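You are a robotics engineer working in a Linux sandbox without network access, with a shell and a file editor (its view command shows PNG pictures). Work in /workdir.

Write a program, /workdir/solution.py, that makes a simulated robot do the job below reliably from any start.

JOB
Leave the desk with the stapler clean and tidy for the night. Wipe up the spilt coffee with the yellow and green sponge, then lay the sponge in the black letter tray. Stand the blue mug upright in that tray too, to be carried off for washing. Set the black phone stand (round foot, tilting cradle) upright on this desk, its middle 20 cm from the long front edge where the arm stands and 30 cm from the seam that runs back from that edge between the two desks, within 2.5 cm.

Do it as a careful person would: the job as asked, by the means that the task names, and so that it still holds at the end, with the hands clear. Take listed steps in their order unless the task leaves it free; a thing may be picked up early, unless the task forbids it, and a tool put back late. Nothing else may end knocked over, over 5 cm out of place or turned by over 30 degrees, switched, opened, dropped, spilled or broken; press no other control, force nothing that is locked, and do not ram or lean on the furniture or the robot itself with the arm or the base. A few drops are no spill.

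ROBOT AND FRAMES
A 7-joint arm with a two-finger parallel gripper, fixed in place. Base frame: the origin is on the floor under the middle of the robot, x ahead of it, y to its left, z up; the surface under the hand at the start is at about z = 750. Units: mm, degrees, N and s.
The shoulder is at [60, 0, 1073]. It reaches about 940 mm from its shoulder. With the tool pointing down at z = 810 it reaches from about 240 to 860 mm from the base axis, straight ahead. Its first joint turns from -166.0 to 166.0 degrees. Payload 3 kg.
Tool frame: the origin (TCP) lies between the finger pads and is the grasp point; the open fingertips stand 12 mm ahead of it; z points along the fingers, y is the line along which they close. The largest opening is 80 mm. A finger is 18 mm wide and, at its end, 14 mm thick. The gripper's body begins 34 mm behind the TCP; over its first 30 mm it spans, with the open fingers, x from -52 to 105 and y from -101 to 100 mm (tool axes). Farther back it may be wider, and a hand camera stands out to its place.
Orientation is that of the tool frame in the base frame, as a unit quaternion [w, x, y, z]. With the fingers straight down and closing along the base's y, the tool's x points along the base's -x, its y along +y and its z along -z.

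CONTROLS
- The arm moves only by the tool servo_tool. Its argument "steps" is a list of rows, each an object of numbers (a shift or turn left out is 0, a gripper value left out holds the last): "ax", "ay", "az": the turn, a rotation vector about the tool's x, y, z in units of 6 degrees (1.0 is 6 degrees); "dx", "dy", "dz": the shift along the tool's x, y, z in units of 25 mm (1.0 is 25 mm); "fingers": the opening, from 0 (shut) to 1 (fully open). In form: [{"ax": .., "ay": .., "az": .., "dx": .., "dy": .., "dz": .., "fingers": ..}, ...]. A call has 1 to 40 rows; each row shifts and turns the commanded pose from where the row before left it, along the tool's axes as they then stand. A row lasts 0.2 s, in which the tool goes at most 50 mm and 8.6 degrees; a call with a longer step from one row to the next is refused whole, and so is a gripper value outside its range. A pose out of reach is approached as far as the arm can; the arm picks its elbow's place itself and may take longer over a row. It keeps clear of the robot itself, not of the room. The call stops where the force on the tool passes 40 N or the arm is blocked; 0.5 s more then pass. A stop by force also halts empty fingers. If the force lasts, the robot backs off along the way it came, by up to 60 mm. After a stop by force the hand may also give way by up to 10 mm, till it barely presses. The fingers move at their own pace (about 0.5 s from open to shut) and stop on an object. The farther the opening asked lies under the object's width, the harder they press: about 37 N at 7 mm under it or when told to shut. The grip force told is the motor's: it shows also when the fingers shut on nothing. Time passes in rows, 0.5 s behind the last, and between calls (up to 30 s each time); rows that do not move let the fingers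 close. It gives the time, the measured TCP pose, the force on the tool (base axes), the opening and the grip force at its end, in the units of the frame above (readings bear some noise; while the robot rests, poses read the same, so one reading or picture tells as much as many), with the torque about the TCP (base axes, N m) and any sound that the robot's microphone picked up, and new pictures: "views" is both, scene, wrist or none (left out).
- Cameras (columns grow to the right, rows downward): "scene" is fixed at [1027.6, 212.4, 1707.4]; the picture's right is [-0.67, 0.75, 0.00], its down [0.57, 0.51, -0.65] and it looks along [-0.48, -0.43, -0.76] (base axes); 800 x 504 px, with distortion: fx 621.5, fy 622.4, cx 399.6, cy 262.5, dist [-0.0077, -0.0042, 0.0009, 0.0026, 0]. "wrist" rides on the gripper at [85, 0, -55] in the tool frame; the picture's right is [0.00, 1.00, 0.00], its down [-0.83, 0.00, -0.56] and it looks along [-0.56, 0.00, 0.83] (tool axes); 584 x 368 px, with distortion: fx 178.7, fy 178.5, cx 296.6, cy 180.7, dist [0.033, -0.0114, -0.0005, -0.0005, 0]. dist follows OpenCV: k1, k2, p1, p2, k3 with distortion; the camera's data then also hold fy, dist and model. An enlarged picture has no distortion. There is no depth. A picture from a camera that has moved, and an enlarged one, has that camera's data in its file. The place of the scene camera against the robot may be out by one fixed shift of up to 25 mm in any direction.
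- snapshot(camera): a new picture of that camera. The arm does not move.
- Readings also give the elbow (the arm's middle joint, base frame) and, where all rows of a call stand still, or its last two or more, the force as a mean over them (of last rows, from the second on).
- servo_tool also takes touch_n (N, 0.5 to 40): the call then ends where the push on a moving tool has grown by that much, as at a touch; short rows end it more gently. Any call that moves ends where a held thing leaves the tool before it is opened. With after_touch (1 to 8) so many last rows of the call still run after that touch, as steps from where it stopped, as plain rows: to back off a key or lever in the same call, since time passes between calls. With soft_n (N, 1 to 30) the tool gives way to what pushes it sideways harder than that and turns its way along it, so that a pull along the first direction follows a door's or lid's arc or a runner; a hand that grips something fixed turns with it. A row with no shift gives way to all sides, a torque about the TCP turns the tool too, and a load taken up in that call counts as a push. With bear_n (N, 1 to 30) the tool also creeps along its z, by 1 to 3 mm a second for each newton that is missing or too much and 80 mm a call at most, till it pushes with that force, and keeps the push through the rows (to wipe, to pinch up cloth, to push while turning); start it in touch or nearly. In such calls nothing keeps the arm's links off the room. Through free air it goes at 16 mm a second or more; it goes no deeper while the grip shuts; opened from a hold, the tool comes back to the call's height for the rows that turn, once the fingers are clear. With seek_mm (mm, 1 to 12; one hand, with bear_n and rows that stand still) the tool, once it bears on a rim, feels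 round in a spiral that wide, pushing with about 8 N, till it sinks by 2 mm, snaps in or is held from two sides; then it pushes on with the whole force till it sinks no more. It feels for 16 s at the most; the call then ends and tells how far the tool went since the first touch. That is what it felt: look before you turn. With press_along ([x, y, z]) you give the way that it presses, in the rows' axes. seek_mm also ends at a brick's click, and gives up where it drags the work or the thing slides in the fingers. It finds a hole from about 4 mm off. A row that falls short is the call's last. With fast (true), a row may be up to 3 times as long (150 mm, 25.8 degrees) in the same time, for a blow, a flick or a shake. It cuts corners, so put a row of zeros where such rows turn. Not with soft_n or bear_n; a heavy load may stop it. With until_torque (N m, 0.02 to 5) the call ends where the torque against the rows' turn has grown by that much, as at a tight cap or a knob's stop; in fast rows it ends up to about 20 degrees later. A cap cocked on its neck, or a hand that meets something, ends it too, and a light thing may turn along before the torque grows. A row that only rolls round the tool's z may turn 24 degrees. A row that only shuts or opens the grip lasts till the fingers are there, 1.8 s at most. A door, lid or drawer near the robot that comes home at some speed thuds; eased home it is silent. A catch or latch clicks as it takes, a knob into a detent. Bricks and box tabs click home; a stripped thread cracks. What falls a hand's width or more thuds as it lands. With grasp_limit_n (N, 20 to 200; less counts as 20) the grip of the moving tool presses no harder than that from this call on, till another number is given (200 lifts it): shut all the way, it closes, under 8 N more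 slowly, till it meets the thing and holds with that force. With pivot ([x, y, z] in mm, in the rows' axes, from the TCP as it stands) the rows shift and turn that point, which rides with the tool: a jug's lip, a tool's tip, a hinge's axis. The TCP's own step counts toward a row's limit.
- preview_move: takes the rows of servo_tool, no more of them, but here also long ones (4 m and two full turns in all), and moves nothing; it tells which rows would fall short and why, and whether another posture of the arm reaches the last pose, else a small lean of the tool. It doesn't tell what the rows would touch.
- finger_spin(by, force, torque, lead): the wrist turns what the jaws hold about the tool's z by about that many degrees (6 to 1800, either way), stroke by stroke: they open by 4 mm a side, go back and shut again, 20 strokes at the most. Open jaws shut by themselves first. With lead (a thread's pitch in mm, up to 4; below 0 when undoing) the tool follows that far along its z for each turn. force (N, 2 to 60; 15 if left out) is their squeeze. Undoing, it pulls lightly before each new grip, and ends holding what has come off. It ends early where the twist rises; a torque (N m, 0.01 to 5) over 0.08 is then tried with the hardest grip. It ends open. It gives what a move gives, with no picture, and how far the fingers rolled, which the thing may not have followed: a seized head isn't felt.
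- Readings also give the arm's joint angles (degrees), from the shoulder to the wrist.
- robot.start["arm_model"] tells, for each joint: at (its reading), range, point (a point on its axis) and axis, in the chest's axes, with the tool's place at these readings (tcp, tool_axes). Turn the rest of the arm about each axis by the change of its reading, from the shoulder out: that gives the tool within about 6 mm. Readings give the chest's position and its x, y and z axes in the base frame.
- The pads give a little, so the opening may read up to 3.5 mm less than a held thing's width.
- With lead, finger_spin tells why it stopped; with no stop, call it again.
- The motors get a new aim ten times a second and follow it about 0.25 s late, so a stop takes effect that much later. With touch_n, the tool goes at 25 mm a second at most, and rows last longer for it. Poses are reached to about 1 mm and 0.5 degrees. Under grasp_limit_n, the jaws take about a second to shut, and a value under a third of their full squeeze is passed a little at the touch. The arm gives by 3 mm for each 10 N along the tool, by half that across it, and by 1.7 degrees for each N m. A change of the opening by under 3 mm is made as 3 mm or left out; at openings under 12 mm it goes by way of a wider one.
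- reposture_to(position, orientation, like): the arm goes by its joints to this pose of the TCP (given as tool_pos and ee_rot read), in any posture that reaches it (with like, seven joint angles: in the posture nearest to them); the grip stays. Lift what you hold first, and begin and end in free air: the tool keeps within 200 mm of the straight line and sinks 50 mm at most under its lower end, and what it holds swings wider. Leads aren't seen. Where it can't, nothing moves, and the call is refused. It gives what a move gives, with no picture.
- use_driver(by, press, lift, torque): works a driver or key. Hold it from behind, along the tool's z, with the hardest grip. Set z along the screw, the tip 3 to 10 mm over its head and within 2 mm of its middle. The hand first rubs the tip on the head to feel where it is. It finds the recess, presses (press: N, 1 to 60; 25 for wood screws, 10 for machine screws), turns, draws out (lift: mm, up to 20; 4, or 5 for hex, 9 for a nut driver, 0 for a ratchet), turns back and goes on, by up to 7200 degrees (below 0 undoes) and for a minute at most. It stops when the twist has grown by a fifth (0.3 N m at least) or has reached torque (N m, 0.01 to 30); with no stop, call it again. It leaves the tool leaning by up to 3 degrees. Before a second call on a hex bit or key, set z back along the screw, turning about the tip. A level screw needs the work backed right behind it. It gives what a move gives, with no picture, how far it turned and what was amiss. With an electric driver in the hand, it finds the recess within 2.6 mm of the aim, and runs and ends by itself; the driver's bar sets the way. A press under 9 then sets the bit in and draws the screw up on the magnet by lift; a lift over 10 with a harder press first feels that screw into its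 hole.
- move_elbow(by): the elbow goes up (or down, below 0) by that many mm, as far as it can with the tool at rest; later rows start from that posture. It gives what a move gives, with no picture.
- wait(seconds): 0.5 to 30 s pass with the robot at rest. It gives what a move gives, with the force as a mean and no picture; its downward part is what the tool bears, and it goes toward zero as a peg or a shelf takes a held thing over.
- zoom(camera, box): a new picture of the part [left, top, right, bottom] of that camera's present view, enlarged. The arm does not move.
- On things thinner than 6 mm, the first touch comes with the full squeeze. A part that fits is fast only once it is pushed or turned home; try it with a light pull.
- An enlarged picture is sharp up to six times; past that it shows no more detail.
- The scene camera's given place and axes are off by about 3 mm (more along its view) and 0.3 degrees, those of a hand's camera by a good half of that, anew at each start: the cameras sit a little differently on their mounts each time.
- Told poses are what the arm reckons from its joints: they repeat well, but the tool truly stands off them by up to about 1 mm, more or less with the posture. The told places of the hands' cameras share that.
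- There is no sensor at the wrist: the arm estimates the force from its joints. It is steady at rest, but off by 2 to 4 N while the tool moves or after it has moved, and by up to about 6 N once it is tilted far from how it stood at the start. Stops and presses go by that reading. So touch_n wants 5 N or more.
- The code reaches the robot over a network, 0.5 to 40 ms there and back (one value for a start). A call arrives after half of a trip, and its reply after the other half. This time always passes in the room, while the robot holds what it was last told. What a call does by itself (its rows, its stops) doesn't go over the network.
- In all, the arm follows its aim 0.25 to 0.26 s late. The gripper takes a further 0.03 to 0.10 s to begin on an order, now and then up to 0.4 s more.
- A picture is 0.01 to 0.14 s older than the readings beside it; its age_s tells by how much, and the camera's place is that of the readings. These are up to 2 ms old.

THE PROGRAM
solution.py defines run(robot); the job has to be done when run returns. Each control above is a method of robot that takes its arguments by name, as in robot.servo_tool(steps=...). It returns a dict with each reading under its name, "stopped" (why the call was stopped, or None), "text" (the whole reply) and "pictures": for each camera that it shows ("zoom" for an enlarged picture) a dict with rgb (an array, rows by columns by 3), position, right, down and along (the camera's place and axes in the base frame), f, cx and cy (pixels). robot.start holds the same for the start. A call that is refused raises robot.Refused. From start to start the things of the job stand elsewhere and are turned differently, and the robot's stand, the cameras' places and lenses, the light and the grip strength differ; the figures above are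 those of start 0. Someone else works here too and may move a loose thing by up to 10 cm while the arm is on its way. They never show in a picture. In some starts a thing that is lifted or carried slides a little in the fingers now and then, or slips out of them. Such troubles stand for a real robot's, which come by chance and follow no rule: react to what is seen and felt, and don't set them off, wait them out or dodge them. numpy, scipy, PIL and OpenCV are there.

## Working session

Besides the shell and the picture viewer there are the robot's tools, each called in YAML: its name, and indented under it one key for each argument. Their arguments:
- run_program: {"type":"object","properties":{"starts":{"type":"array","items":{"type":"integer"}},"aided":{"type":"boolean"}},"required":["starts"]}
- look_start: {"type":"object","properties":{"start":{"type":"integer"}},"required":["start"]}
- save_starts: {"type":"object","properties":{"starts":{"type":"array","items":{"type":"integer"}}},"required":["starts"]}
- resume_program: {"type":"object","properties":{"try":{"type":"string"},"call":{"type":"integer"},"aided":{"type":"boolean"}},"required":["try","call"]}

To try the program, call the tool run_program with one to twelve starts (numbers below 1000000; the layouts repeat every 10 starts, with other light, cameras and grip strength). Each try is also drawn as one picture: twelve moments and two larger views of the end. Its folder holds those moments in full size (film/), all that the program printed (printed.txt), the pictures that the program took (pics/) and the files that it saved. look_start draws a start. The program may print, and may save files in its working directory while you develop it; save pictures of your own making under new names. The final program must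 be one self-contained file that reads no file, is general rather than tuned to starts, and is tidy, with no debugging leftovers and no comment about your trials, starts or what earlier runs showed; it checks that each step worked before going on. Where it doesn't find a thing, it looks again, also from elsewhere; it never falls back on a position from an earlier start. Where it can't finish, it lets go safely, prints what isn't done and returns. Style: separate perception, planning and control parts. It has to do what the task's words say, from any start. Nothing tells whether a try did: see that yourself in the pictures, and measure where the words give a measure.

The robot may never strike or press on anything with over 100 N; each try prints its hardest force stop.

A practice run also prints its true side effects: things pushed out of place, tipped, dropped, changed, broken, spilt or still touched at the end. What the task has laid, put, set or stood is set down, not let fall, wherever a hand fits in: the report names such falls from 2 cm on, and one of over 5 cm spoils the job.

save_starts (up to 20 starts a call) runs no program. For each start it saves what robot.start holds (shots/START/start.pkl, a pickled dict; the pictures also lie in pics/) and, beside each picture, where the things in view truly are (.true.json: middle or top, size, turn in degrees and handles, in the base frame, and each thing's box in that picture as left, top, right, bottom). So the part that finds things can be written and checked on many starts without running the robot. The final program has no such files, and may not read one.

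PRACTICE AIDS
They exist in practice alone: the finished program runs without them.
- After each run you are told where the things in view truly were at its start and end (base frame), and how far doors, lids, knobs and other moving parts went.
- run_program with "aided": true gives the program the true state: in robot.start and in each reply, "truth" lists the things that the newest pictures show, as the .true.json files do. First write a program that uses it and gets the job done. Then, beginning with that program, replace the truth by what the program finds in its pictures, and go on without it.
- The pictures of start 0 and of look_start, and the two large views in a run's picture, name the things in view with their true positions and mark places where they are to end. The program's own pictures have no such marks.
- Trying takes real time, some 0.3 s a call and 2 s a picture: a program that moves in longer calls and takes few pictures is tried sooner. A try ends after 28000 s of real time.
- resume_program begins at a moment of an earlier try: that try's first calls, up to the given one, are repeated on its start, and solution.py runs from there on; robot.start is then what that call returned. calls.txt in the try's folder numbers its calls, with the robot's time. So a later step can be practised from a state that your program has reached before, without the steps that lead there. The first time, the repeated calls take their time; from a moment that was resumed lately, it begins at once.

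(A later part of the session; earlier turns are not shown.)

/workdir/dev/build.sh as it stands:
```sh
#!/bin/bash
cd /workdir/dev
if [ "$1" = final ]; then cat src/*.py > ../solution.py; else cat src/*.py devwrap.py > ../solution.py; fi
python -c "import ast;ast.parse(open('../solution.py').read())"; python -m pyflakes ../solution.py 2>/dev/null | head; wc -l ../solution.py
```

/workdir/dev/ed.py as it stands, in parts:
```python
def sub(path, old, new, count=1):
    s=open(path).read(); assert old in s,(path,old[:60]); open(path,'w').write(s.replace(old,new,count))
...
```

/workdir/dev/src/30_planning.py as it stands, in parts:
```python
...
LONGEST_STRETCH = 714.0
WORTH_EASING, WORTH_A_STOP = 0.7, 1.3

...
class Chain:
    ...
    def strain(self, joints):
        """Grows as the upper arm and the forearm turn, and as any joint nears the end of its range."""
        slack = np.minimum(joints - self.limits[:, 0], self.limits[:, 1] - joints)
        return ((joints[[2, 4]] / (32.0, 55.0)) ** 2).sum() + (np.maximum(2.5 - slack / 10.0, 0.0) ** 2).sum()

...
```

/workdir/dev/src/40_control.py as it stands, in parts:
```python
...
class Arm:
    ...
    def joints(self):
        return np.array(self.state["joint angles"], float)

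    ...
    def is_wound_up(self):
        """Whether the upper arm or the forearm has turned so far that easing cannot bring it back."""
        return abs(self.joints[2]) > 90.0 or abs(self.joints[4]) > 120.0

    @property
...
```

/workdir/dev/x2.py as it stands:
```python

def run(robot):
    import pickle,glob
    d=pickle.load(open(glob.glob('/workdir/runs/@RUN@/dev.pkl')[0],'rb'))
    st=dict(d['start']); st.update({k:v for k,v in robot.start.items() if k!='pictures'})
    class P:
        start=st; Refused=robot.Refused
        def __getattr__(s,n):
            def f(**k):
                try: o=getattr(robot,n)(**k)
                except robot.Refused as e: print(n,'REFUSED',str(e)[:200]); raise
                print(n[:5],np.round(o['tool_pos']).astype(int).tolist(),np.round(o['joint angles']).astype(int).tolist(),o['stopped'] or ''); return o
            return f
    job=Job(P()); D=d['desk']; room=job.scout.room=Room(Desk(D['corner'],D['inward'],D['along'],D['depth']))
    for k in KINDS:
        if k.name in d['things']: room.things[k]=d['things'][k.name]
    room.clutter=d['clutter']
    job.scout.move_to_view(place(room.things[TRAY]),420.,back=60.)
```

```bash
cd /workdir/dev && cat q1.py; cat mkx.py; cat exp.sh; cat sm.sh; cat devwrap.py; cat ed.py; ls /workdir; ls /workdir/runs 2>/dev/null | tail -20
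```

```text
import re,glob,sys,numpy as np
np.set_printoptions(linewidth=200,suppress=True,precision=0)
lim=np.array([[-164,164],[-99,99],[-164,164],[6,174],[-164,164],[-33,179],[-209,119]])
for r in sorted(glob.glob('/workdir/runs/02[0-9]*')):
    try: L=open(r+'/log.txt').read().splitlines()
    except: continue
    Q=[];rows=[]
    for l in L:
        m=re.search(r'servo (\d+).* q \[([^\]]*)\]',l)
        if m: Q.append(eval(m.group(2))); rows.append(int(m.group(1)))
    Q=np.array(Q)
    if len(Q)<5: continue
    d=np.abs(np.diff(Q,axis=0))
    sl=np.minimum(Q-lim[:,0],lim[:,1]-Q).min(0)
    print(r[-12:],'max|q3|',np.abs(Q[:,2]).max(),'max|q5|',np.abs(Q[:,4]).max(),'dq3',d[:,2].max(),'dq5',d[:,4].max(),'slack',sl)
import pickle,glob,sys,base64,zlib,numpy as np
d=pickle.load(open(glob.glob('/workdir/runs/%s/dev.pkl'%sys.argv[1])[0],'rb'))
st={k:v for k,v in d['start'].items() if k in('arm_model',)}
w=dict(d['start']['pictures']['wrist']); w['rgb']=np.zeros_like(np.asarray(w['rgb'])); st['pictures']={'wrist':w}
off=[p['offset'] for p in d['pics']][-1]
blob=base64.b64encode(zlib.compress(pickle.dumps(dict(start=st,desk=d['desk'],things=d['things'],clutter=np.empty((0,3)),spill=d['spill'],offset=off)))).decode()
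print('''

def _setup(robot):
    import pickle,base64,zlib
    d=pickle.loads(zlib.decompress(base64.b64decode(%r)))
    st=dict(d['start']); st.update({k:v for k,v in robot.start.items() if k!='pictures'})
    class P:
        start=st; Refused=robot.Refused
        def __getattr__(s,n):
            def f(**k):
                try: o=getattr(robot,n)(**k)
                except robot.Refused as e: print(n,'REFUSED',str(e)[:200]); raise
                if 'tool_pos' in o and n not in('snapshot','zoom'): print(n[:5],np.round(o['tool_pos']).astype(int).tolist(),np.round(o['joint angles']).astype(int).tolist(),o['width'],(o['stopped'] or '')[:30])
                return o
            return f
    job=Job(P()); D=d['desk']; room=job.scout.room=Room(Desk(D['corner'],D['inward'],D['along'],D['depth']))
    for k in KINDS:
        if k.name in d['things']: room.things[k]=d['things'][k.name]
    room.spill=d['spill']; job.arm.camera_offset=d['offset']
    return job,room

def run(robot):
    job,room=_setup(robot)
    %s
'''%(blob,sys.argv[2]))
#!/bin/bash
# exp.sh FILE : library + experiment as solution.py
cd /workdir/dev; cat src/*.py $1 > ../solution.py
#!/bin/bash
# sm.sh PREFIX : short summary of the logs of a batch
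for r in /workdir/runs/$1*; do echo "== $(basename $r) $(grep -c REPOST $r/log.txt) rep; $(grep END $r/log.txt | sed 's/  */ /g'); coffee $(grep coffee_left $r/log.txt | awk '{print $(NF-2)"/"$(NF-1)}' | xargs)"; grep -E "${2:-SETBACK|Error|SLID|TEXT}" $r/log.txt | cut -c1-160 | sed 's/  */ /g'; done


# ---- development wrapper ----
import pickle, time, traceback, sys, io
np.set_printoptions(precision=1, suppress=True, linewidth=200)
_LOG=open('log.txt','w'); _PICS=[]; _CNT=[0]; _ROB=[None]; _JOB=[None]; _TRUTH={}
def _log(*a):
    print('[%3d %5.1f]'%(_CNT[0],_ROB[0].clock),*a,file=_LOG); _LOG.flush()
def _ps(p):
    return '(%.1f %.1f %.1f y%.0f l%.0f)'%(*place(p),yaw_of(p),lean_of(p))
def _ts(p):
    return '(%.1f %.1f %.1f tw%.0f t%.0f)'%(*place(p),twist(p),tilt_of(p))
class _Proxy:
    def __init__(s,r): s.r=r; s.start=r.start; s.Refused=r.Refused; s.clock=0.; s.rel=None; s.last=r.start; s.note(r.start)
    def note(s,out):
        for t in out.get('truth',[]) or []:
            c=t.get('centre'); n=t['name']
            if c is None or (_JOB[0] and _JOB[0].arm.load and _JOB[0].arm.load.kind.name==n) or n not in('sponge','mug','phone stand','letter tray','stapler','phone clamp','camera ball head'): continue
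            key=np.array(list(c)+[t.get('yaw') or 0,t.get('tilt') or 0],float)
            if n not in _TRUTH: _TRUTH[n]=key
            if np.abs(_TRUTH[n]-key).max()>1.5 and _ROB[0]: _log('      TRUTH',n,key.astype(int).tolist()); _TRUTH[n]=key
    def __getattr__(s,name):
        f=getattr(s.r,name)
        def call(**kw):
            out=f(**kw); _CNT[0]+=1; s.clock=out.get('clock',s.clock)
            if name=='reposture_to': _log('   REPOSTURE',np.round(kw['like']).astype(int).tolist(),np.round(out['joint angles']).astype(int).tolist(),out['stopped'] or '')
            if name=='servo_tool':
                s.last=out
                _log('   servo',len(kw['steps']),{k:v for k,v in kw.items() if k not in('steps','press_along')} or '',np.round(out['tool_pos']).astype(int).tolist()[:2],out['tool_pos'][2],'F',np.round(out['wrist_force']).astype(int).tolist(),'w',out['width'],out['finger_force'],'q',np.round(out['joint angles']).astype(int).tolist(),(out['stopped'] or '').replace('the force on the tool changed by as much as was asked','TOUCH')[:110],out.get('sound') or '')
                if 'sound' in out['text'].lower() or 'hear' in out['text'].lower(): _log('   TEXT',out['text'][:400].replace('\n',' | '))
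            if name=='preview_move' and out.get('would fall short'): _log('   preview',str(out.get('would fall short'))[:200])
            for k,p in (out.get('pictures') or {}).items():
                a=_JOB[0].arm
                _PICS.append(dict(p,call=_CNT[0],cam=k,T=a.tool,offset=a.camera_offset,width=a.opening,load=a.load and (a.load.kind.name,a.load.hold),truth=out.get('truth'),rgb=cv2.imencode('.jpg',np.ascontiguousarray(p['rgb']),[1,97])[1]))
            s.note(out)
            ld=_JOB[0].arm.load
            if ld and name=='servo_tool':
                for t in out.get('truth') or []:
                    if t['name']==ld.kind.name and ld.kind is not SPONGE:
                        T=shift(*np.array(out['tool_pos'],float)); T[:3,:3]=Rotation.from_quat(np.roll(out['ee_rot'],-1)).as_matrix()
                        rel=apply(inverse(T),np.array([t['centre']],float))[0]
                        if s.rel is None or np.abs(rel-s.rel).max()>3: _log('      REL' if s.rel is None else '      SLID',rel,t.get('tilt')); s.rel=rel
            if not ld: s.rel=None
            return out
        return call
def _wrap_fn(name,fmt):
    f=globals()[name]
    def g(*a,**k):
        t=time.process_time(); r=f(*a,**k); _log(' ',name,fmt(a,r),'%.1fs'%(time.process_time()-t)); return r
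    globals()[name]=g
_sg=lambda a,r:'%s %s m%.2f s%.2f g%.2f'%(a[0].name,_ps(r.pose),r.match,r.seen,r.gain)
_wrap_fn('fit_resting',_sg)
_wrap_fn('fit_leaning',_sg)
_wrap_fn('fit_fallen',_sg)
_wrap_fn('fit_near',lambda a,r:_sg(a,r)+' d%.1f'%distance(r.pose,a[2]))
def _held(a,r):
    d=inverse(a[2])@r.pose@inverse(a[3]); return _sg(a,r)+' dx%.1f dz%.1f rot%.1f'%(d[0,3],d[2,3],np.degrees(np.arctan2(d[0,2],d[0,0])))
_wrap_fn('fit_held',_held)
_wrap_fn('find_desk',lambda a,r:r and (r.corner,'yaw %.2f depth %.1f'%(r.yaw,r.depth)))
_wrap_fn('find_spill',lambda a,r:None if r is None else (r.mean(0),len(r)*4))
_wrap_fn('coffee_left',lambda a,r:'%.3f %.2f'%r)
_wrap_fn('raised_points',lambda a,r:len(r))
def _pt(a,r):
    if not r: return a[1].name+' NONE'
    g=r[0]; T=levelled(a[0].things[a[1]]@g.tool)
    return a[1].name+' op%.0f width%.0f %s clear %.0f desk %.0f reach %.0f final %s'%(g.opening,g.width,_ts(T),a[0].gauge(body_points(g.opening),a[1])(T),desk_margin(T,g.opening),reach_margin(T),r[2])
_wrap_fn('plan_transfer',_pt)
def _route(a,r):
    if r is None: return None
    low=lowest(r,body_points(a[3],a[4]))-750
    return 'n%d len%.0f low %s'%(len(r),np.linalg.norm(np.diff(place(r),axis=0),axis=1).sum(),np.round(low[::3]).astype(int).tolist())
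_pr=plan_route
def plan_route(*a):
    t=time.process_time(); r=_pr(*a)
    if a[4] or r is None: _log('  route',_route(a,r),'%.1fs'%(time.process_time()-t))
    return r
_wrap_fn('plan_lift',lambda a,r:place(r[0])-place(a[3]))
_wrap_fn('camera_offset',lambda a,r:r)
_wrap_fn('measure_depth',lambda a,r:'%.1f'%r)
_wrap_fn('plan_wipe',lambda a,r:None if r is None else (len(r),_ts(r[0])))
def _wrap_m(C,name):
    f=getattr(C,name)
    def g(self,*a,**k):
        _log(name.upper(),*[x.name for x in a if isinstance(x,Kind)])
        try: return f(self,*a,**k)
        except Setback as e:
            if not hasattr(e,'seen'): e.seen=1; _log('!! SETBACK',e)
            raise
    g.__name__=name; setattr(C,name,g)
for _C in (Job,Scout):
    for _n in [n for n in vars(_C) if n in ('survey','locate','pick_up','set_down','free_hand','wipe_up','overview','desk_is_clean','is_in_tray','stand_is_in_place','let_go','right')]: _wrap_m(_C,_n)
_init=Job.__init__
def _init2(self,r): _init(self,r); _JOB[0]=self
Job.__init__=_init2
_run=run
def run(robot):
    p=_Proxy(robot); _ROB[0]=p; t=time.time()
    try: _run(p)
    except Exception: _log(traceback.format_exc()); print(traceback.format_exc()[-600:])
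    finally:
        j=_JOB[0]; R=j.room
        pickle.dump(dict(pics=_PICS,start=robot.start,spill=R and R.spill,desk=R and vars(R.desk),things=R and {k.name:v for k,v in R.things.items()},lookalikes=R and R.lookalikes,clutter=R and R.clutter),open('dev.pkl','wb'))
        _log('END real %.0f s'%(time.time()-t))
def sub(path, old, new, count=1):
    s=open(path).read(); assert old in s,(path,old[:60]); open(path,'w').write(s.replace(old,new,count))
def cut(path, start, end, new):
    s=open(path).read(); i=s.index(start); j=s.index(end,i) if end else len(s); open(path,'w').write(s[:i]+new+s[j:])
g='/workdir/dev/src/10_geometry.py'; p='/workdir/dev/src/20_perception.py'; l='/workdir/dev/src/30_planning.py'; c='/workdir/dev/src/40_control.py'; j='/workdir/dev/src/50_job.py'
dev
pics
runs
shots
solution.py
start0
022_start139
023_start140
023_start141
023_start142
023_start143
023_start144
023_start145
023_start146
023_start147
023_start148
023_start149
024_start140
024_start141
024_start143
024_start144
024_start146
024_start148
025_start144
026_start140
027_start141
```

```bash
cd /workdir/dev && cat src/20_perception.py
```

```text
# ======================================================================================
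# Perception
# ======================================================================================

def ramp(value, zero, one):
    return np.clip((value - zero) / (one - zero), 0.0, 1.0).astype(np.float32)


def blur(image, sigma):
    return cv2.GaussianBlur(image, (0, 0), sigma)


def disc(size):
    return cv2.getStructuringElement(cv2.MORPH_ELLIPSE, (size, size))


class View:
    """A picture freed of lens distortion and colour cast, with its camera.

    hidden lists convex parts (base frame) that stand between the camera and the desk. offset
    is how far the camera sits from its given place, along its own axes. least_white is the
    desk's brightness for pictures that show little of it."""

    def __init__(self, picture, hidden=(), offset=(0.0, 0.0, 0.0), least_white=1.0):
        self.axes = np.array([picture[name] for name in ("right", "down", "along")], float).T
        self.position = np.array(picture["position"], float) + self.axes @ offset
        self.focal = np.array([picture["f"], picture.get("fy") or picture["f"]], float)
        self.centre = np.array([picture["cx"], picture["cy"]], float)
        rgb = np.asarray(picture["rgb"], np.float32)
        self.size = np.array(rgb.shape[1::-1])
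        self.valid = np.ones(rgb.shape[:2], np.float32)
        if picture.get("dist") is not None:
            lens = np.vstack([np.column_stack([np.diag(self.focal), self.centre]), UP])
            rgb, self.valid = (cv2.undistort(image, lens, np.array(picture["dist"], float))
                               for image in (rgb, self.valid))
        self.valid = cv2.erode(((self.valid > 0.99) & (self.silhouette(hidden) == 0)).astype(np.float32), disc(9))
        self.grey = rgb.mean(2)
        seen = self.grey[self.valid > 0] if self.valid.any() else self.grey
        self.black, self.white = np.maximum(np.percentile(seen, (0.3, 80.0)), (0.0, least_white))
        neutral = (self.grey > 0.6 * self.white) & (rgb.max(2) < 250.0)
        cast = np.median(rgb[neutral] / self.grey[neutral][:, None], 0) if neutral.any() else 1.0
        self.colour = blur(rgb, 0.8) / cast
        self._evidence = {}

    def project(self, points):
        local = (points - self.position) @ self.axes
        return local[..., :2] / np.maximum(local[..., 2:], 1e-3) * self.focal + self.centre

    def on_level(self, pixels, z):
        """Where the rays of these pixels meet the level z."""
        plane = (np.asarray(pixels, float) - self.centre) / self.focal
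        rays = plane @ self.axes[:, :2].T + self.axes[:, 2]
        return self.position + rays * (z - self.position[2]) / np.minimum(rays[..., 2:], -1e-3)

    def sample(self, image, grid):
        """The image's values at a two-dimensional array of points; zero outside it."""
        pixels = np.clip(self.project(grid), -9.0, 9999.0).astype(np.float32)
        return cv2.remap(image, pixels, None, cv2.INTER_LINEAR)

    def outline(self, corners, near=8.0):
        """Pixels round a convex part, cut off where it passes behind the camera."""
        depth = (corners - self.position) @ self.axes[:, 2] - near
        ahead = depth > 0
        if not ahead.all():
            share = depth[ahead, None] / (depth[ahead, None] - depth[~ahead])
            cuts = corners[ahead, None] + (corners[~ahead] - corners[ahead, None]) * share[..., None]
            corners = np.vstack([corners[ahead], cuts.reshape(-1, 3)])
        return self.project(corners)

    def silhouette(self, parts, holes=(), corner=(0, 0), size=None, scale=1.0):
        """Mask of the parts less the holes, in a scaled window of the picture."""
        mask = np.zeros((self.size if size is None else size)[::-1], np.uint8)
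        for value, group in ((1, parts), (0, holes)):
            for corners in group:
                pixels = (self.outline(corners) - corner + 0.5) * scale - 0.5
                if len(pixels):
                    cv2.fillConvexPoly(mask, cv2.convexHull(np.round(pixels * 16).astype(np.int32)), value, shift=4)
        return mask

    def without(self, points=(), parts=(), radius=4.0):
        """This view less what the convex parts cover, and balls round the points."""
        view = copy.copy(self)
        view.valid, view._evidence = self.valid * (1 - cv2.dilate(self.silhouette(parts), disc(9))), {}
        points = np.reshape(points, (-1, 3))
        depths = (points - self.position) @ self.axes[:, 2]
        pixels, sizes = self.project(points), radius * self.focal[0] / np.maximum(depths, radius)
        shown = (depths > 0.0) & (np.abs(pixels - self.size / 2) < self.size / 2 + sizes[:, None]).all(1)
        for (x, y), size in zip(pixels[shown], sizes[shown]):
            cv2.circle(view.valid, (int(x), int(y)), int(size) + 1, 0.0, -1)
        return view

    def nearer(self, points, than):
        """Which of the points are nearer to the camera than another point."""
        return np.linalg.norm(points - self.position, axis=1) < np.linalg.norm(than - self.position)

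    def lightness(self):
        """Brightness from 0 for black to 1 for the desk's white."""
        return (blur(self.grey, 0.7) - self.black) / max(self.white - self.black, 1.0)

    def evidence(self, tint):
        """How surely each pixel has this tint, from 0 to 1."""
        if tint not in self._evidence:
            self._evidence[tint] = TINTS[tint](self) * self.valid
        return self._evidence[tint]

    def excess(self, more, less):
        """Logarithm of the ratio of two colour channels, damped where it is too dark to tell."""
        floor = 0.1 * self.white
        return np.log((self.colour[..., "rgb".index(more)] + floor) / (self.colour[..., "rgb".index(less)] + floor))


def blue(view):
    return ramp(view.excess("b", "r"), 0.18, 0.38) * ramp(view.excess("g", "r"), -0.02, 0.06)


def green_or_yellow(view):
    green = ramp(view.excess("g", "r"), 0.12, 0.28) * ramp(view.excess("g", "b"), 0.04, 0.16)
    yellow = ramp(view.excess("g", "b"), 0.14, 0.30) * ramp(view.excess("r", "g"), 0.26, 0.18)
    return np.maximum(green, yellow)


def brown(view):
    return ramp(view.excess("r", "b"), 0.2, 0.45) * ramp(view.excess("r", "g"), 0.12, 0.24)


def black(view):
    coloured = np.maximum.reduce([tint(view) for tint in (blue, green_or_yellow, brown)])
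    return ramp(view.lightness(), 0.48, 0.22) * (1.0 - coloured)


TINTS = {"blue": blue, "green or yellow": green_or_yellow, "brown": brown, "black": black}


def camera_offset(views, tool, opening):
    """How far the hand's camera sits from where the views place it, measured on the finger pads,
    which alone are black in all of them; None if they do not stand out. tool is the last view's."""
    view = views[-1]
    dark = ramp(np.maximum.reduce([each.lightness() for each in views]), 0.55, 0.35)
    pixels = np.dstack(np.meshgrid(*map(np.arange, view.size))).astype(float)
    rows, sides = [], []
    for side in (-1, 1):
        pad = apply(tool, (PAD_MIDDLE + (0.0, opening / 2, 0.0))[None] * (1, side, 1))[0]
        middle = view.project(pad)
        for _ in range(4):
            weight = dark * (np.linalg.norm(pixels - middle, axis=-1) < 0.145 * view.focal[0])
            if not 0.026 < weight.sum() / view.focal.prod() < 0.046:
                return None
            middle = np.tensordot(weight, pixels) / weight.sum()
        on_ray = np.column_stack([np.eye(2), (view.centre - middle) / view.focal])
        rows.append(on_ray)
        sides.append(on_ray @ ((pad - view.position) @ view.axes))
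    return np.linalg.lstsq(np.vstack(rows), np.concatenate(sides), rcond=None)[0]


# ---- The desk --------------------------------------------------------------------------

class Desk:
    """The desk's frame has its origin where the seam meets the front edge. u runs from
    that edge toward the partition, v from the seam along the edge."""

    def __init__(self, corner, inward, along, depth):
        self.corner, self.inward, self.along, self.depth = corner, inward, along, depth
        self.yaw = heading(inward)

    def point(self, u, v, z=DESK_Z):
        u, v, z = (np.asarray(value, float)[..., None] for value in (u, v, z))
        return self.corner + u * self.inward + v * self.along + (z - DESK_Z) * UP

    def uv(self, points):
        return (points - self.corner) @ self.inward, (points - self.corner) @ self.along

    def partition(self):
        """The corners of the partition, which stands over the rear seam."""
        us = self.depth + PARTITION_BEFORE_SEAM * np.array([-1.0, 1.0])
        return self.point(*block(us, (0.0, DESK_LENGTH), (DESK_Z, DESK_Z + PARTITION_HEIGHT)).T)

    def holds(self, points, margin=0.0):
        u, v = self.uv(points)
        return (u > margin) & (u < self.depth - margin) & (v > margin) & (v < DESK_LENGTH - margin)


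def level_grid(centre, half, step, z=DESK_Z):
    span = np.arange(-half, half + 1e-6, step)
    x, y = np.meshgrid(centre[0] + span, centre[1] + span, indexing="ij")
    return np.stack([x, y, np.full_like(x, z)], -1)


def thin_lines(view):
    """How surely each pixel lies on a thin dark line across a light surface."""
    grey = blur(view.grey, 0.6)
    filled = cv2.morphologyEx(grey, cv2.MORPH_CLOSE, disc(7 if view.focal[0] < 400 else 11))
    return ramp((filled - grey) / (filled + 1.0), 0.04, 0.14) * (filled > 0.5 * view.white) * view.valid


def blend(views, images, grid):
    """Mean of the images at the grid's points, over the views that see each point."""
    seen = sum(view.sample(view.valid, grid) for view in views)
    return sum(view.sample(image, grid) for view, image in zip(views, images)) / np.maximum(seen, 1.0)


def line_votes(points, weights, angle, reach=1300):
    """Weight of the points on each line at right angles to a heading, in 2 mm bins."""
    bins = np.round((points @ direction(angle) + reach) / 2.0).astype(int)
    votes = np.bincount(np.clip(bins, 0, reach), weights, reach + 1)
    return np.convolve(votes, (0.5, 1.0, 0.5), "same"), np.arange(reach + 1) * 2.0 - reach


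def find_desk(views, inside):
    """The desk's frame, from the seams and the front edge; inside is a point on the desk."""
    grid = level_grid((0.0, 0.0), 1200.0, 2.0)
    lines = [thin_lines(view) for view in views]
    weight = blend(views, lines, grid)
    points, weights = grid[weight > 0.1], weight[weight > 0.1]
    if len(points) < 200:
        return None

    def crossing(angle):
        """The rear seam lies beyond the things; the side seam is square to it."""
        ahead, offsets = line_votes(points, weights, angle)
        ahead *= offsets > inside @ direction(angle)
        aside, _ = line_votes(points, weights, angle + 90.0)
        aside *= np.abs(offsets) < 550.0
        return ahead.max() * aside.max(), angle, offsets[ahead.argmax()], offsets[aside.argmax()]

    rough = max(crossing(angle) for angle in heading(inside) + np.arange(-85.0, 85.0, 0.5))
    strength, yaw, rear, side = max(crossing(rough[1] + step) for step in np.arange(-0.6, 0.61, 0.1))
    if strength < 60.0 ** 2:
        return None
    inward, left = direction(yaw), direction(yaw + 90.0)

    us = np.arange(rear - 900.0, rear - 300.0, 1.0)
    strip = (us[:, None, None] * inward + (side + np.arange(-900.0, 900.0, 3.0))[:, None] * left + DESK_Z * UP)
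    on_seam = blend(views, lines, strip[:, 298:303]).max(1) > 0.15
    seam_start = np.argmax(np.cumsum((on_seam - 0.4)[::-1])[::-1])
    steps = []
    for view in views:
        layer = blur(np.log(view.sample(view.grey, strip) + 0.15 * view.white), 1.5)
        seen = cv2.erode(view.sample(view.valid, strip), disc(9)) > 0.99
        steps.append(ramp(np.abs(np.gradient(layer, axis=0)), 0.003, 0.05) * seen)
    edge = np.mean(steps, 0).sum(1) * (np.abs(us - us[seam_start]) < 25.0)
    if edge.max() < 10.0:
        return None
    front = np.average(us, weights=np.maximum(edge - 0.7 * edge.max(), 0.0) * (np.abs(us - us[edge.argmax()]) < 8.0))
    along = left * np.sign(inside @ left - side)
    return Desk(front * inward + side * left + DESK_Z * UP, inward, along, rear - front)


def measure_depth(views, desk):
    """The rear seam's distance from the front edge, from close views."""
    us = desk.depth + np.arange(-14.0, 14.1, 0.5)
    strip = desk.point(*np.meshgrid(us, np.arange(0.0, DESK_LENGTH, 2.0), indexing="ij"))
    votes = blend(views, [thin_lines(view) for view in views], strip).sum(1)
    return np.average(us, weights=np.maximum(votes - 0.7 * votes.max(), 0.0)) if votes.max() > 30.0 else desk.depth


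# ---- The things ------------------------------------------------------------------------

# match: how well the silhouette and the tint agree, from 0 to 1. seen: the share of the
# silhouette that the views show. gain: by how much the match beats that of the first guess.
Sighting = namedtuple("Sighting", "pose match seen gain")


class Window:
    """The part of a view round a thing, for comparing its silhouette with the picture."""

    def __init__(self, view, kind, centre, slack):
        self.view, self.kind = view, kind
        half, half_height = kind.radius + slack, kind.height / 2 + 20.0
        pixels = view.outline(centre + block((-half, half), (-half, half), (-half_height, half_height)))
        pixels = np.clip(pixels, 0, view.size) if len(pixels) else np.zeros((1, 2))
        self.corner, end = pixels.min(0).astype(int), pixels.max(0).astype(int)
        self.empty = (end - self.corner).min() < 8
        if self.empty:
            return
        pixels_across = 2 * kind.radius * view.focal[0] / np.linalg.norm(centre - view.position)
        self.scale = min(150.0 / pixels_across, 3.0, 500.0 / (end - self.corner).max())
        method = cv2.INTER_AREA if self.scale < 1.0 else cv2.INTER_LINEAR
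        self.evidence, self.valid = (
            cv2.resize(image[self.corner[1]:end[1], self.corner[0]:end[0]], None, None, self.scale, self.scale, method)
            for image in (view.evidence(kind.tint), view.valid))
        self.weight = min(1.0, 1.0 / self.scale)

    def compare(self, pose):
        """Weighted areas: tint within the silhouette, tint just outside it, the seen part of
        the silhouette, and all of it."""
        from_above = (self.view.position - place(pose)) @ pose[:3, 2] > self.kind.height
        mask = self.view.silhouette([apply(pose, part) for part in self.kind.parts],
                                    [apply(pose, hole) for hole in self.kind.holes if from_above],
                                    self.corner, self.evidence.shape[::-1], self.scale)
        x, y, w, h = cv2.boundingRect(mask)
        area = np.s_[max(y - 6, 0):y + h + 6, max(x - 6, 0):x + w + 6]
        mask, evidence = mask[area], self.evidence[area]
        within = float((evidence * mask).sum())
        around = float((evidence * cv2.dilate(mask, np.ones((11, 11), np.uint8))).sum()) - within
        return self.weight * np.array([within, around, (self.valid[area] * mask).sum(), mask.sum()])


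def climb(score, start, steps, rounds=5):
    """Pattern search for the values with the highest score."""
    best, steps = np.array(start, float), np.array(steps, float)
    top = score(best)
    moves = np.vstack([np.eye(len(best)), -np.eye(len(best))])
    for _ in range(rounds):
        for _ in range(12):
            before = top
            for move in moves:
                value = score(best + move * steps)
                if value > top:
                    top, best = value, best + move * steps
            if top == before:
                break
        steps /= 2.0
    return top, best


def fit(kind, views, make_pose, groups, steps, slack):
    """The pose, among those that make_pose gives, whose silhouettes match the views best.
    The search sets out from the two best guesses of each group."""
    centre = np.mean([kind.middle(make_pose(*group[0])) for group in groups], 0)
    windows = [window for window in (Window(view, kind, centre, slack) for view in views) if not window.empty]
    if not windows:
        return Sighting(make_pose(*groups[0][0]), 0.0, 0.0, 0.0)

    def areas(values):
        pose = make_pose(*values)
        return sum(window.compare(pose) for window in windows)

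    def score(values):
        within, around, seen, whole = areas(values)
        return within / (seen + around + 0.1 * (whole - seen) + 1.0)

    rough = [climb(score, guess, steps, 2) for group in groups for guess in sorted(group, key=score)[-2:]]
    fine = [climb(score, values, np.array(steps) / 2.0) for _, values in sorted(rough, key=lambda found: found[0])[-3:]]
    top, best = max(fine, key=lambda found: found[0])
    within, around, seen, whole = areas(best)
    return Sighting(make_pose(*best), within / max(seen + around, 1.0), seen / max(whole, 1.0), top - score(groups[0][0]))


def fit_resting(kind, views, spots, rest):
    """The thing near one of the spots and turned any way; rest is its pose at the origin."""
    def make_pose(x, y, yaw):
        return standing(x, y, 0.0, yaw) @ rest

    spots = np.atleast_2d(spots)[:, :2]
    yaws = np.arange(0.0, kind.turns, 20.0)
    steps = (4.0 + kind.radius / 15.0, 4.0 + kind.radius / 15.0, 10.0)
    first = fit(kind, views, make_pose, [[(x, y, yaw) for yaw in yaws] for x, y in spots], steps,
                50.0 + np.abs(spots - spots.mean(0)).max())
    x, y, _ = place(first.pose @ inverse(rest))
    return fit(kind, views, make_pose, [[(x, y, yaw)] for yaw in yaws], steps, 40.0)


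def fit_leaning(kind, views, pose, level):
    """The thing near this pose, leaning any way with its lowest point on the level."""
    def make_pose(dx, dy, yaw, pitch, roll):
        about_middle = turn("z", yaw) @ turn("y", pitch) @ turn("x", roll) @ shift(*-middle)
        return kind.resting(moved(about_middle @ pose, middle + (dx, dy, 0.0)), level)

    middle = kind.middle(pose)
    guesses = [(0.0, 0.0, 0.0, pitch, roll) for pitch, roll in ((0, 0), (20, 0), (-20, 0), (0, 20), (0, -20))]
    return fit(kind, views, make_pose, [[guess] for guess in guesses], (4.0, 4.0, 8.0, 8.0, 8.0), 40.0)


def fit_fallen(kind, views, spots, level, solids):
    """The thing near one of the spots: standing, toppled, or leaning on one of the solids."""
    rests = [np.eye(4)] + [kind.tipped(*topple) for topple in kind.topples]
    rough = [fit_resting(kind, views, spots, moved(rest, level * UP)).pose for rest in rests]
    likely = max((fit_near(kind, views, pose) for pose in rough), key=lambda sighting: sighting.match)
    views = [unobstructed(view, kind, likely.pose, solids) for view in views]
    resting = max((fit_near(kind, views, pose) for pose in rough), key=lambda sighting: sighting.match)
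    leaning = max((fit_leaning(kind, views, pose, level) for pose in rough), key=lambda sighting: sighting.match)
    return leaning if leaning.match > resting.match + 0.03 else resting


def fit_near(kind, views, pose):
    """The thing on the same level as this pose, and only a little shifted or turned."""
    x, y, _ = place(pose)
    return fit(kind, views, lambda dx, dy, yaw: standing(x + dx, y + dy, 0.0, yaw) @ shift(-x, -y, 0.0) @ pose,
               [[(0.0, 0.0, 0.0)]], (4.0, 4.0, 6.0), 40.0)


def has_moved(kind, view, pose, leeway):
    """Whether the view shows that the thing has left this pose. A leeway over 1 asks for plainer signs."""
    sighting = fit_near(kind, [view], pose)
    elsewhere = distance(sighting.pose, pose) > leeway * max(9.0, kind.radius / 8.0) and sighting.gain > 0.09
    return sighting.seen > 0.3 and (sighting.match < 0.5 / leeway or elsewhere)


def fit_held(kind, view, tool, hold):
    """The thing between the fingers, where it can slide along the pads and turn between them."""
    return fit(kind, [view], lambda x, z, angle: tool @ shift(x, 0.0, z) @ turn("y", angle) @ hold,
               [[(0.0, 0.0, 0.0)]], (2.0, 2.0, 3.0), 40.0)


def unobstructed(view, kind, pose, solids):
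    """The view less the solids that hide the thing or, beside it, could pass for a black thing."""
    before = view.nearer(solids, kind.middle(pose))
    view = view.without(solids[before])
    if kind.tint == "black":
        outline = view.silhouette([apply(pose, part) for part in kind.parts])
        view.valid = np.where(outline, view.valid, view.without(solids[~before]).valid)
    return view


def patches(views, tint, z, smallest):
    """Middles of the patches of a tint on the level z, with their areas; largest first."""
    grid = level_grid((0.0, 0.0), 1200.0, 4.0, z)
    found = []
    for view in views:
        mask = (view.sample(view.evidence(tint), grid) > 0.5).astype(np.uint8)
        count, labels = cv2.connectedComponents(cv2.morphologyEx(mask, cv2.MORPH_CLOSE, disc(5)))
        found += [(16.0 * (labels == label).sum(), grid[labels == label].mean(0)) for label in range(1, count)]
    return [point for area, point in sorted(found, key=lambda patch: -patch[0]) if area > smallest]


def black_spots(views, area, radius, apart, z):
    """Middles of the discs of this radius that are black in the views, blackest first.
    area tells which points of the level z are to be searched."""
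    step = max(2.0, radius / 20.0)
    grid = level_grid(np.mean([view.position for view in views], 0), 1000.0, step, z)
    dark = blend(views, [view.evidence("black") for view in views], grid) * area(grid)
    kernel = disc(int(2 * radius / step) | 1).astype(np.float32)
    cover = cv2.filter2D(dark.astype(np.float32), -1, kernel / kernel.sum())
    spots = []
    while cover.max() > 0.4 and len(spots) < 16:
        spots.append(grid[np.unravel_index(cover.argmax(), cover.shape)])
        cover[np.linalg.norm(grid - spots[-1], axis=-1) < apart] = 0.0
    return spots


def find_spill(views, desk):
    """Points that cover the largest brown patch on the desk, or None."""
    grid = level_grid(desk.point(desk.depth / 2, DESK_LENGTH / 2), 660.0, 2.0)
    stain = blend(views, [view.evidence("brown") for view in views], grid) * desk.holds(grid)
    count, labels, stats, _ = cv2.connectedComponentsWithStats(
        cv2.morphologyEx((stain > 0.3).astype(np.uint8), cv2.MORPH_CLOSE, disc(15)))
    if count < 2 or stats[1:, cv2.CC_STAT_AREA].max() * 4.0 < 500.0:
        return None
    return grid[labels == 1 + stats[1:, cv2.CC_STAT_AREA].argmax()]


def coffee_left(view, spill):
    """How much browner than the desk round it the worst part of the spill's place still is,
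    and which share of that place the view shows."""
    grid = level_grid(spill.mean(0), 100.0, 2.0)
    away = cKDTree(spill).query(grid)[0]
    bare = view.valid * (1.0 - np.maximum.reduce([view.evidence(tint) for tint in ("blue", "green or yellow", "black")]))
    seen = view.sample(cv2.erode(bare, disc(5)), grid) > 0.7
    on, beside = seen & (away < 6.0), seen & (away > 12.0) & (away < 40.0)
    if not on.any() or not beside.any():
        return 0.0, 0.0
    brownness = view.sample(view.excess("r", "b"), grid)
    brownness = blur((brownness - np.median(brownness[beside])) * seen, 2.0)
    return float(brownness[on].max()), on.sum() / (away < 6.0).sum()


def raised_points(views, centre, half=170.0):
    """Points on whatever rises from the desk round centre, by matching the views level by level."""
    details = []
    for view in views:
        level = np.log(view.grey + 0.1 * view.white) * view.valid
        fine, coarse = (blur(level, sigma) / np.maximum(blur(view.valid, sigma), 1e-3) for sigma in (2.0, 6.0))
        details.append(np.tanh((fine - coarse) / 0.03) * view.valid)
    heights = np.arange(-4.0, 100.0, 2.0)
    agreement = []
    for height in heights:
        grid = level_grid(centre, half, 1.5, DESK_Z + height)
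        layers = np.array([view.sample(detail, grid) for view, detail in zip(views, details)])
        agreement.append(blur(layers.mean(0) ** 2, 3.5) / (blur((layers ** 2).mean(0), 3.5) + 0.018))
    grid[..., 2] = DESK_Z + heights[np.argmax(agreement, 0)]
    sure = (np.max(agreement, 0) > 0.72) & (grid[..., 2] > DESK_Z + 8.0)
    return grid[cv2.morphologyEx(sure.astype(np.uint8), cv2.MORPH_OPEN, disc(3)) > 0]
```

```bash
cd /workdir/dev && cat > q14.py <<'E'
import re,glob,sys,numpy as np
lim=np.array([[-164,164],[-99,99],[-164,164],[6,174],[-164,164],[-33,179],[-209,119]])
for r in sorted(glob.glob('/workdir/runs/%s*'%sys.argv[1])):
    L=open(r+'/log.txt').read().splitlines()
    Q=np.array([eval(m.group(1)) for l in L if (m:=re.search(r'servo \d+.* q \[([^\]]*)\]',l))])
    if len(Q)<5: continue
    sl=np.minimum(Q-lim[:,0],lim[:,1]-Q)
    st=((Q[:,[2,4]]/(32.,55.))**2).sum(1)+(np.maximum(2.5-sl/10,0)**2).sum(1)
    print(r[-12:],'strain p50 %.1f p90 %.1f max %.1f'%(*np.percentile(st,(50,90,100)),),Q[st.argmax()],'slack',sl.min(0))
E
python3 q14.py 024; python3 q14.py 023
```

```text
024_start140 strain p50 0.1 p90 2.8 max 19.2 [-137   48  132  161  -46   55   44] slack [27 20 32 10 90 38 59]
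024_start141 strain p50 0.1 p90 0.6 max 4.9 [ -1  28  70 145 -17  16 -52] slack [ 84  26  94  19 110  49  70]
024_start143 strain p50 0.2 p90 3.9 max 18.2 [-46  41 132 157 -40  52  39] slack [71 28 32 12 96 46 38]
024_start144 strain p50 0.4 p90 6.6 max 19.7 [-144   58  130  164  -47   67   48] slack [11 17 34  7 62 27 50]
024_start146 strain p50 0.2 p90 1.2 max 4.1 [  8  33  64 142  20  15 -97] slack [ 72  22 100  19 132  42  55]
024_start148 strain p50 0.1 p90 6.2 max 19.2 [-144   58  129  163  -47   67   47] slack [12 17 35  8 92 39 72]
023_start140 strain p50 0.7 p90 16.1 max 20.2 [-164  -62  115   90   57   71  -29] slack [ 0 16 49 13 84 38 52]
023_start141 strain p50 0.5 p90 6.7 max 9.6 [133  27 -50 139 -53  15 119] slack [  6  26  85  20 111  32   0]
023_start142 strain p50 1.0 p90 6.7 max 20.4 [-142   49  135  163  -41   57   42] slack [ 14  37  29  11 111  34  71]
023_start143 strain p50 0.4 p90 2.6 max 21.6 [-57  40 142 161 -35  47  35] slack [ 70  28  22  13 123  38  38]
023_start144 strain p50 43.5 p90 45.4 max 46.1 [ 124  -26 -163  105  150  -32 -120] slack [30 50 -1 12 14  0 87]
023_start145 strain p50 0.6 p90 2.6 max 5.2 [-12   4  73 144   5  26 -42] slack [ 71  25  91  17 112  36  23]
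023_start146 strain p50 0.4 p90 1.8 max 8.4 [156  20 -74 122  22  64 -10] slack [  8  23  86  17 124  41  39]
023_start147 strain p50 0.4 p90 2.8 max 4.1 [   8   28   59  145   45   14 -119] slack [ 72  29 100  15 119  39  34]
023_start148 strain p50 0.6 p90 11.7 max 25.5 [-164   19  128  167    3   18  -71] slack [ 0 23 32  7 97 41 65]
023_start149 strain p50 1.6 p90 9.2 max 20.4 [-148   53  132  163  -43   63   44] slack [ 7 24 32 11 98 14 53]
```

```bash
cd /workdir/dev && python3 - <<'E'
from ed import *
sub(c,'''        """Whether the upper arm or the forearm has turned so far that easing cannot bring it back."""
        return abs(self.joints[2]) > 90.0 or abs(self.joints[4]) > 120.0
''','''        """Whether the arm is left in a strained posture that easing has not got it out of."""
        return self.chain.strain(self.joints) > WOUND_UP
''')
sub(l,"WORTH_EASING, WORTH_A_STOP = 0.7, 1.3","WORTH_EASING, WORTH_A_STOP, WOUND_UP = 0.7, 1.3, 7.0   # levels of the joints' strain")
E
python3 mkx.py 023_start140 "job.scout.move_to_view(place(room.things[TRAY]),420.,back=60.)" > /tmp/x2.py; ./exp.sh /tmp/x2.py; sed -n 160,175p /workdir/runs/023_start140/calls.txt | cut -c1-150
```

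```text
160 290.2 s servo_tool
161 290.3 s zoom
162 292.1 s servo_tool
163 292.1 s zoom
164 299.0 s servo_tool
165 299.1 s snapshot
166 300.7 s servo_tool
167 301.4 s servo_tool
168 302.5 s servo_tool
169 303.3 s servo_tool
170 304.2 s servo_tool
171 305.1 s servo_tool
172 306.1 s servo_tool
173 306.8 s servo_tool
174 307.8 s servo_tool
175 308.5 s servo_tool
```

resume_program:
  try: "023_start140"
  call: 167

```text
start 140: the program ran to its end; ended at 313 s after 4 calls; force stops 0; side effects: none; picture: runs/028_start140/film.png
truly, at the start (base frame, mm): sponge middle [383.0, -403.0, 766.0]; letter tray top [501.0, -749.0, 754.0], turned 90.0 degrees; mug middle [758.0, -439.0, 797.0], turned -64.0 degrees; phone stand middle [861.0, -157.0, 760.0], turned -178.0 degrees; front right desk top [590.0, -400.0, 750.0], turned -90.0 degrees
truly, at the end (base frame, mm): sponge middle [500.0, -730.0, 770.0]; letter tray top [501.0, -749.0, 754.0], turned 90.0 degrees; mug middle [408.0, -756.0, 801.0], turned -101.0 degrees; phone stand middle [498.0, -99.0, 760.0], turned -130.0 degrees; front right desk top [590.0, -400.0, 750.0], turned -90.0 degrees; letter tray middle [501.0, -749.0, 783.0], turned 90.0 degrees
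truly, parts that move: clamp jaw slides from 0 (shut) to 32 (open) mm: -0 at the start, -0 to -0 on the way, -0 at the end; stapler arm turns from 0 (shut) to 7 (open) degrees: 0 at the start, 0 to 0 on the way, 0 at the end; staple magazine turns from 0 (shut) to 6 (open) degrees: -0 at the start, -0 to -0 on the way, -0 at the end; ball head camera plate turns from 0 (shut) to 120 (open) degrees: -0 at the start, -0 to -0 on the way, -0 at the end
servo [372, -247, 1181] [-136, -72, 55, 117, 45, 118, -52] 38.6 
servo [375, -248, 1183] [-136, -71, 55, 116, 45, 119, -51] 38.6 
repos [375, -247, 1183] [-39, -20, 1, 121, 0, 92, 0] 38.6 
servo [440, -647, 1120] [-53, 40, -11, 53, 7, 85, -3] 38.6
```

```bash
cd /workdir/dev && ./build.sh
```

```text
1936 ../solution.py
```

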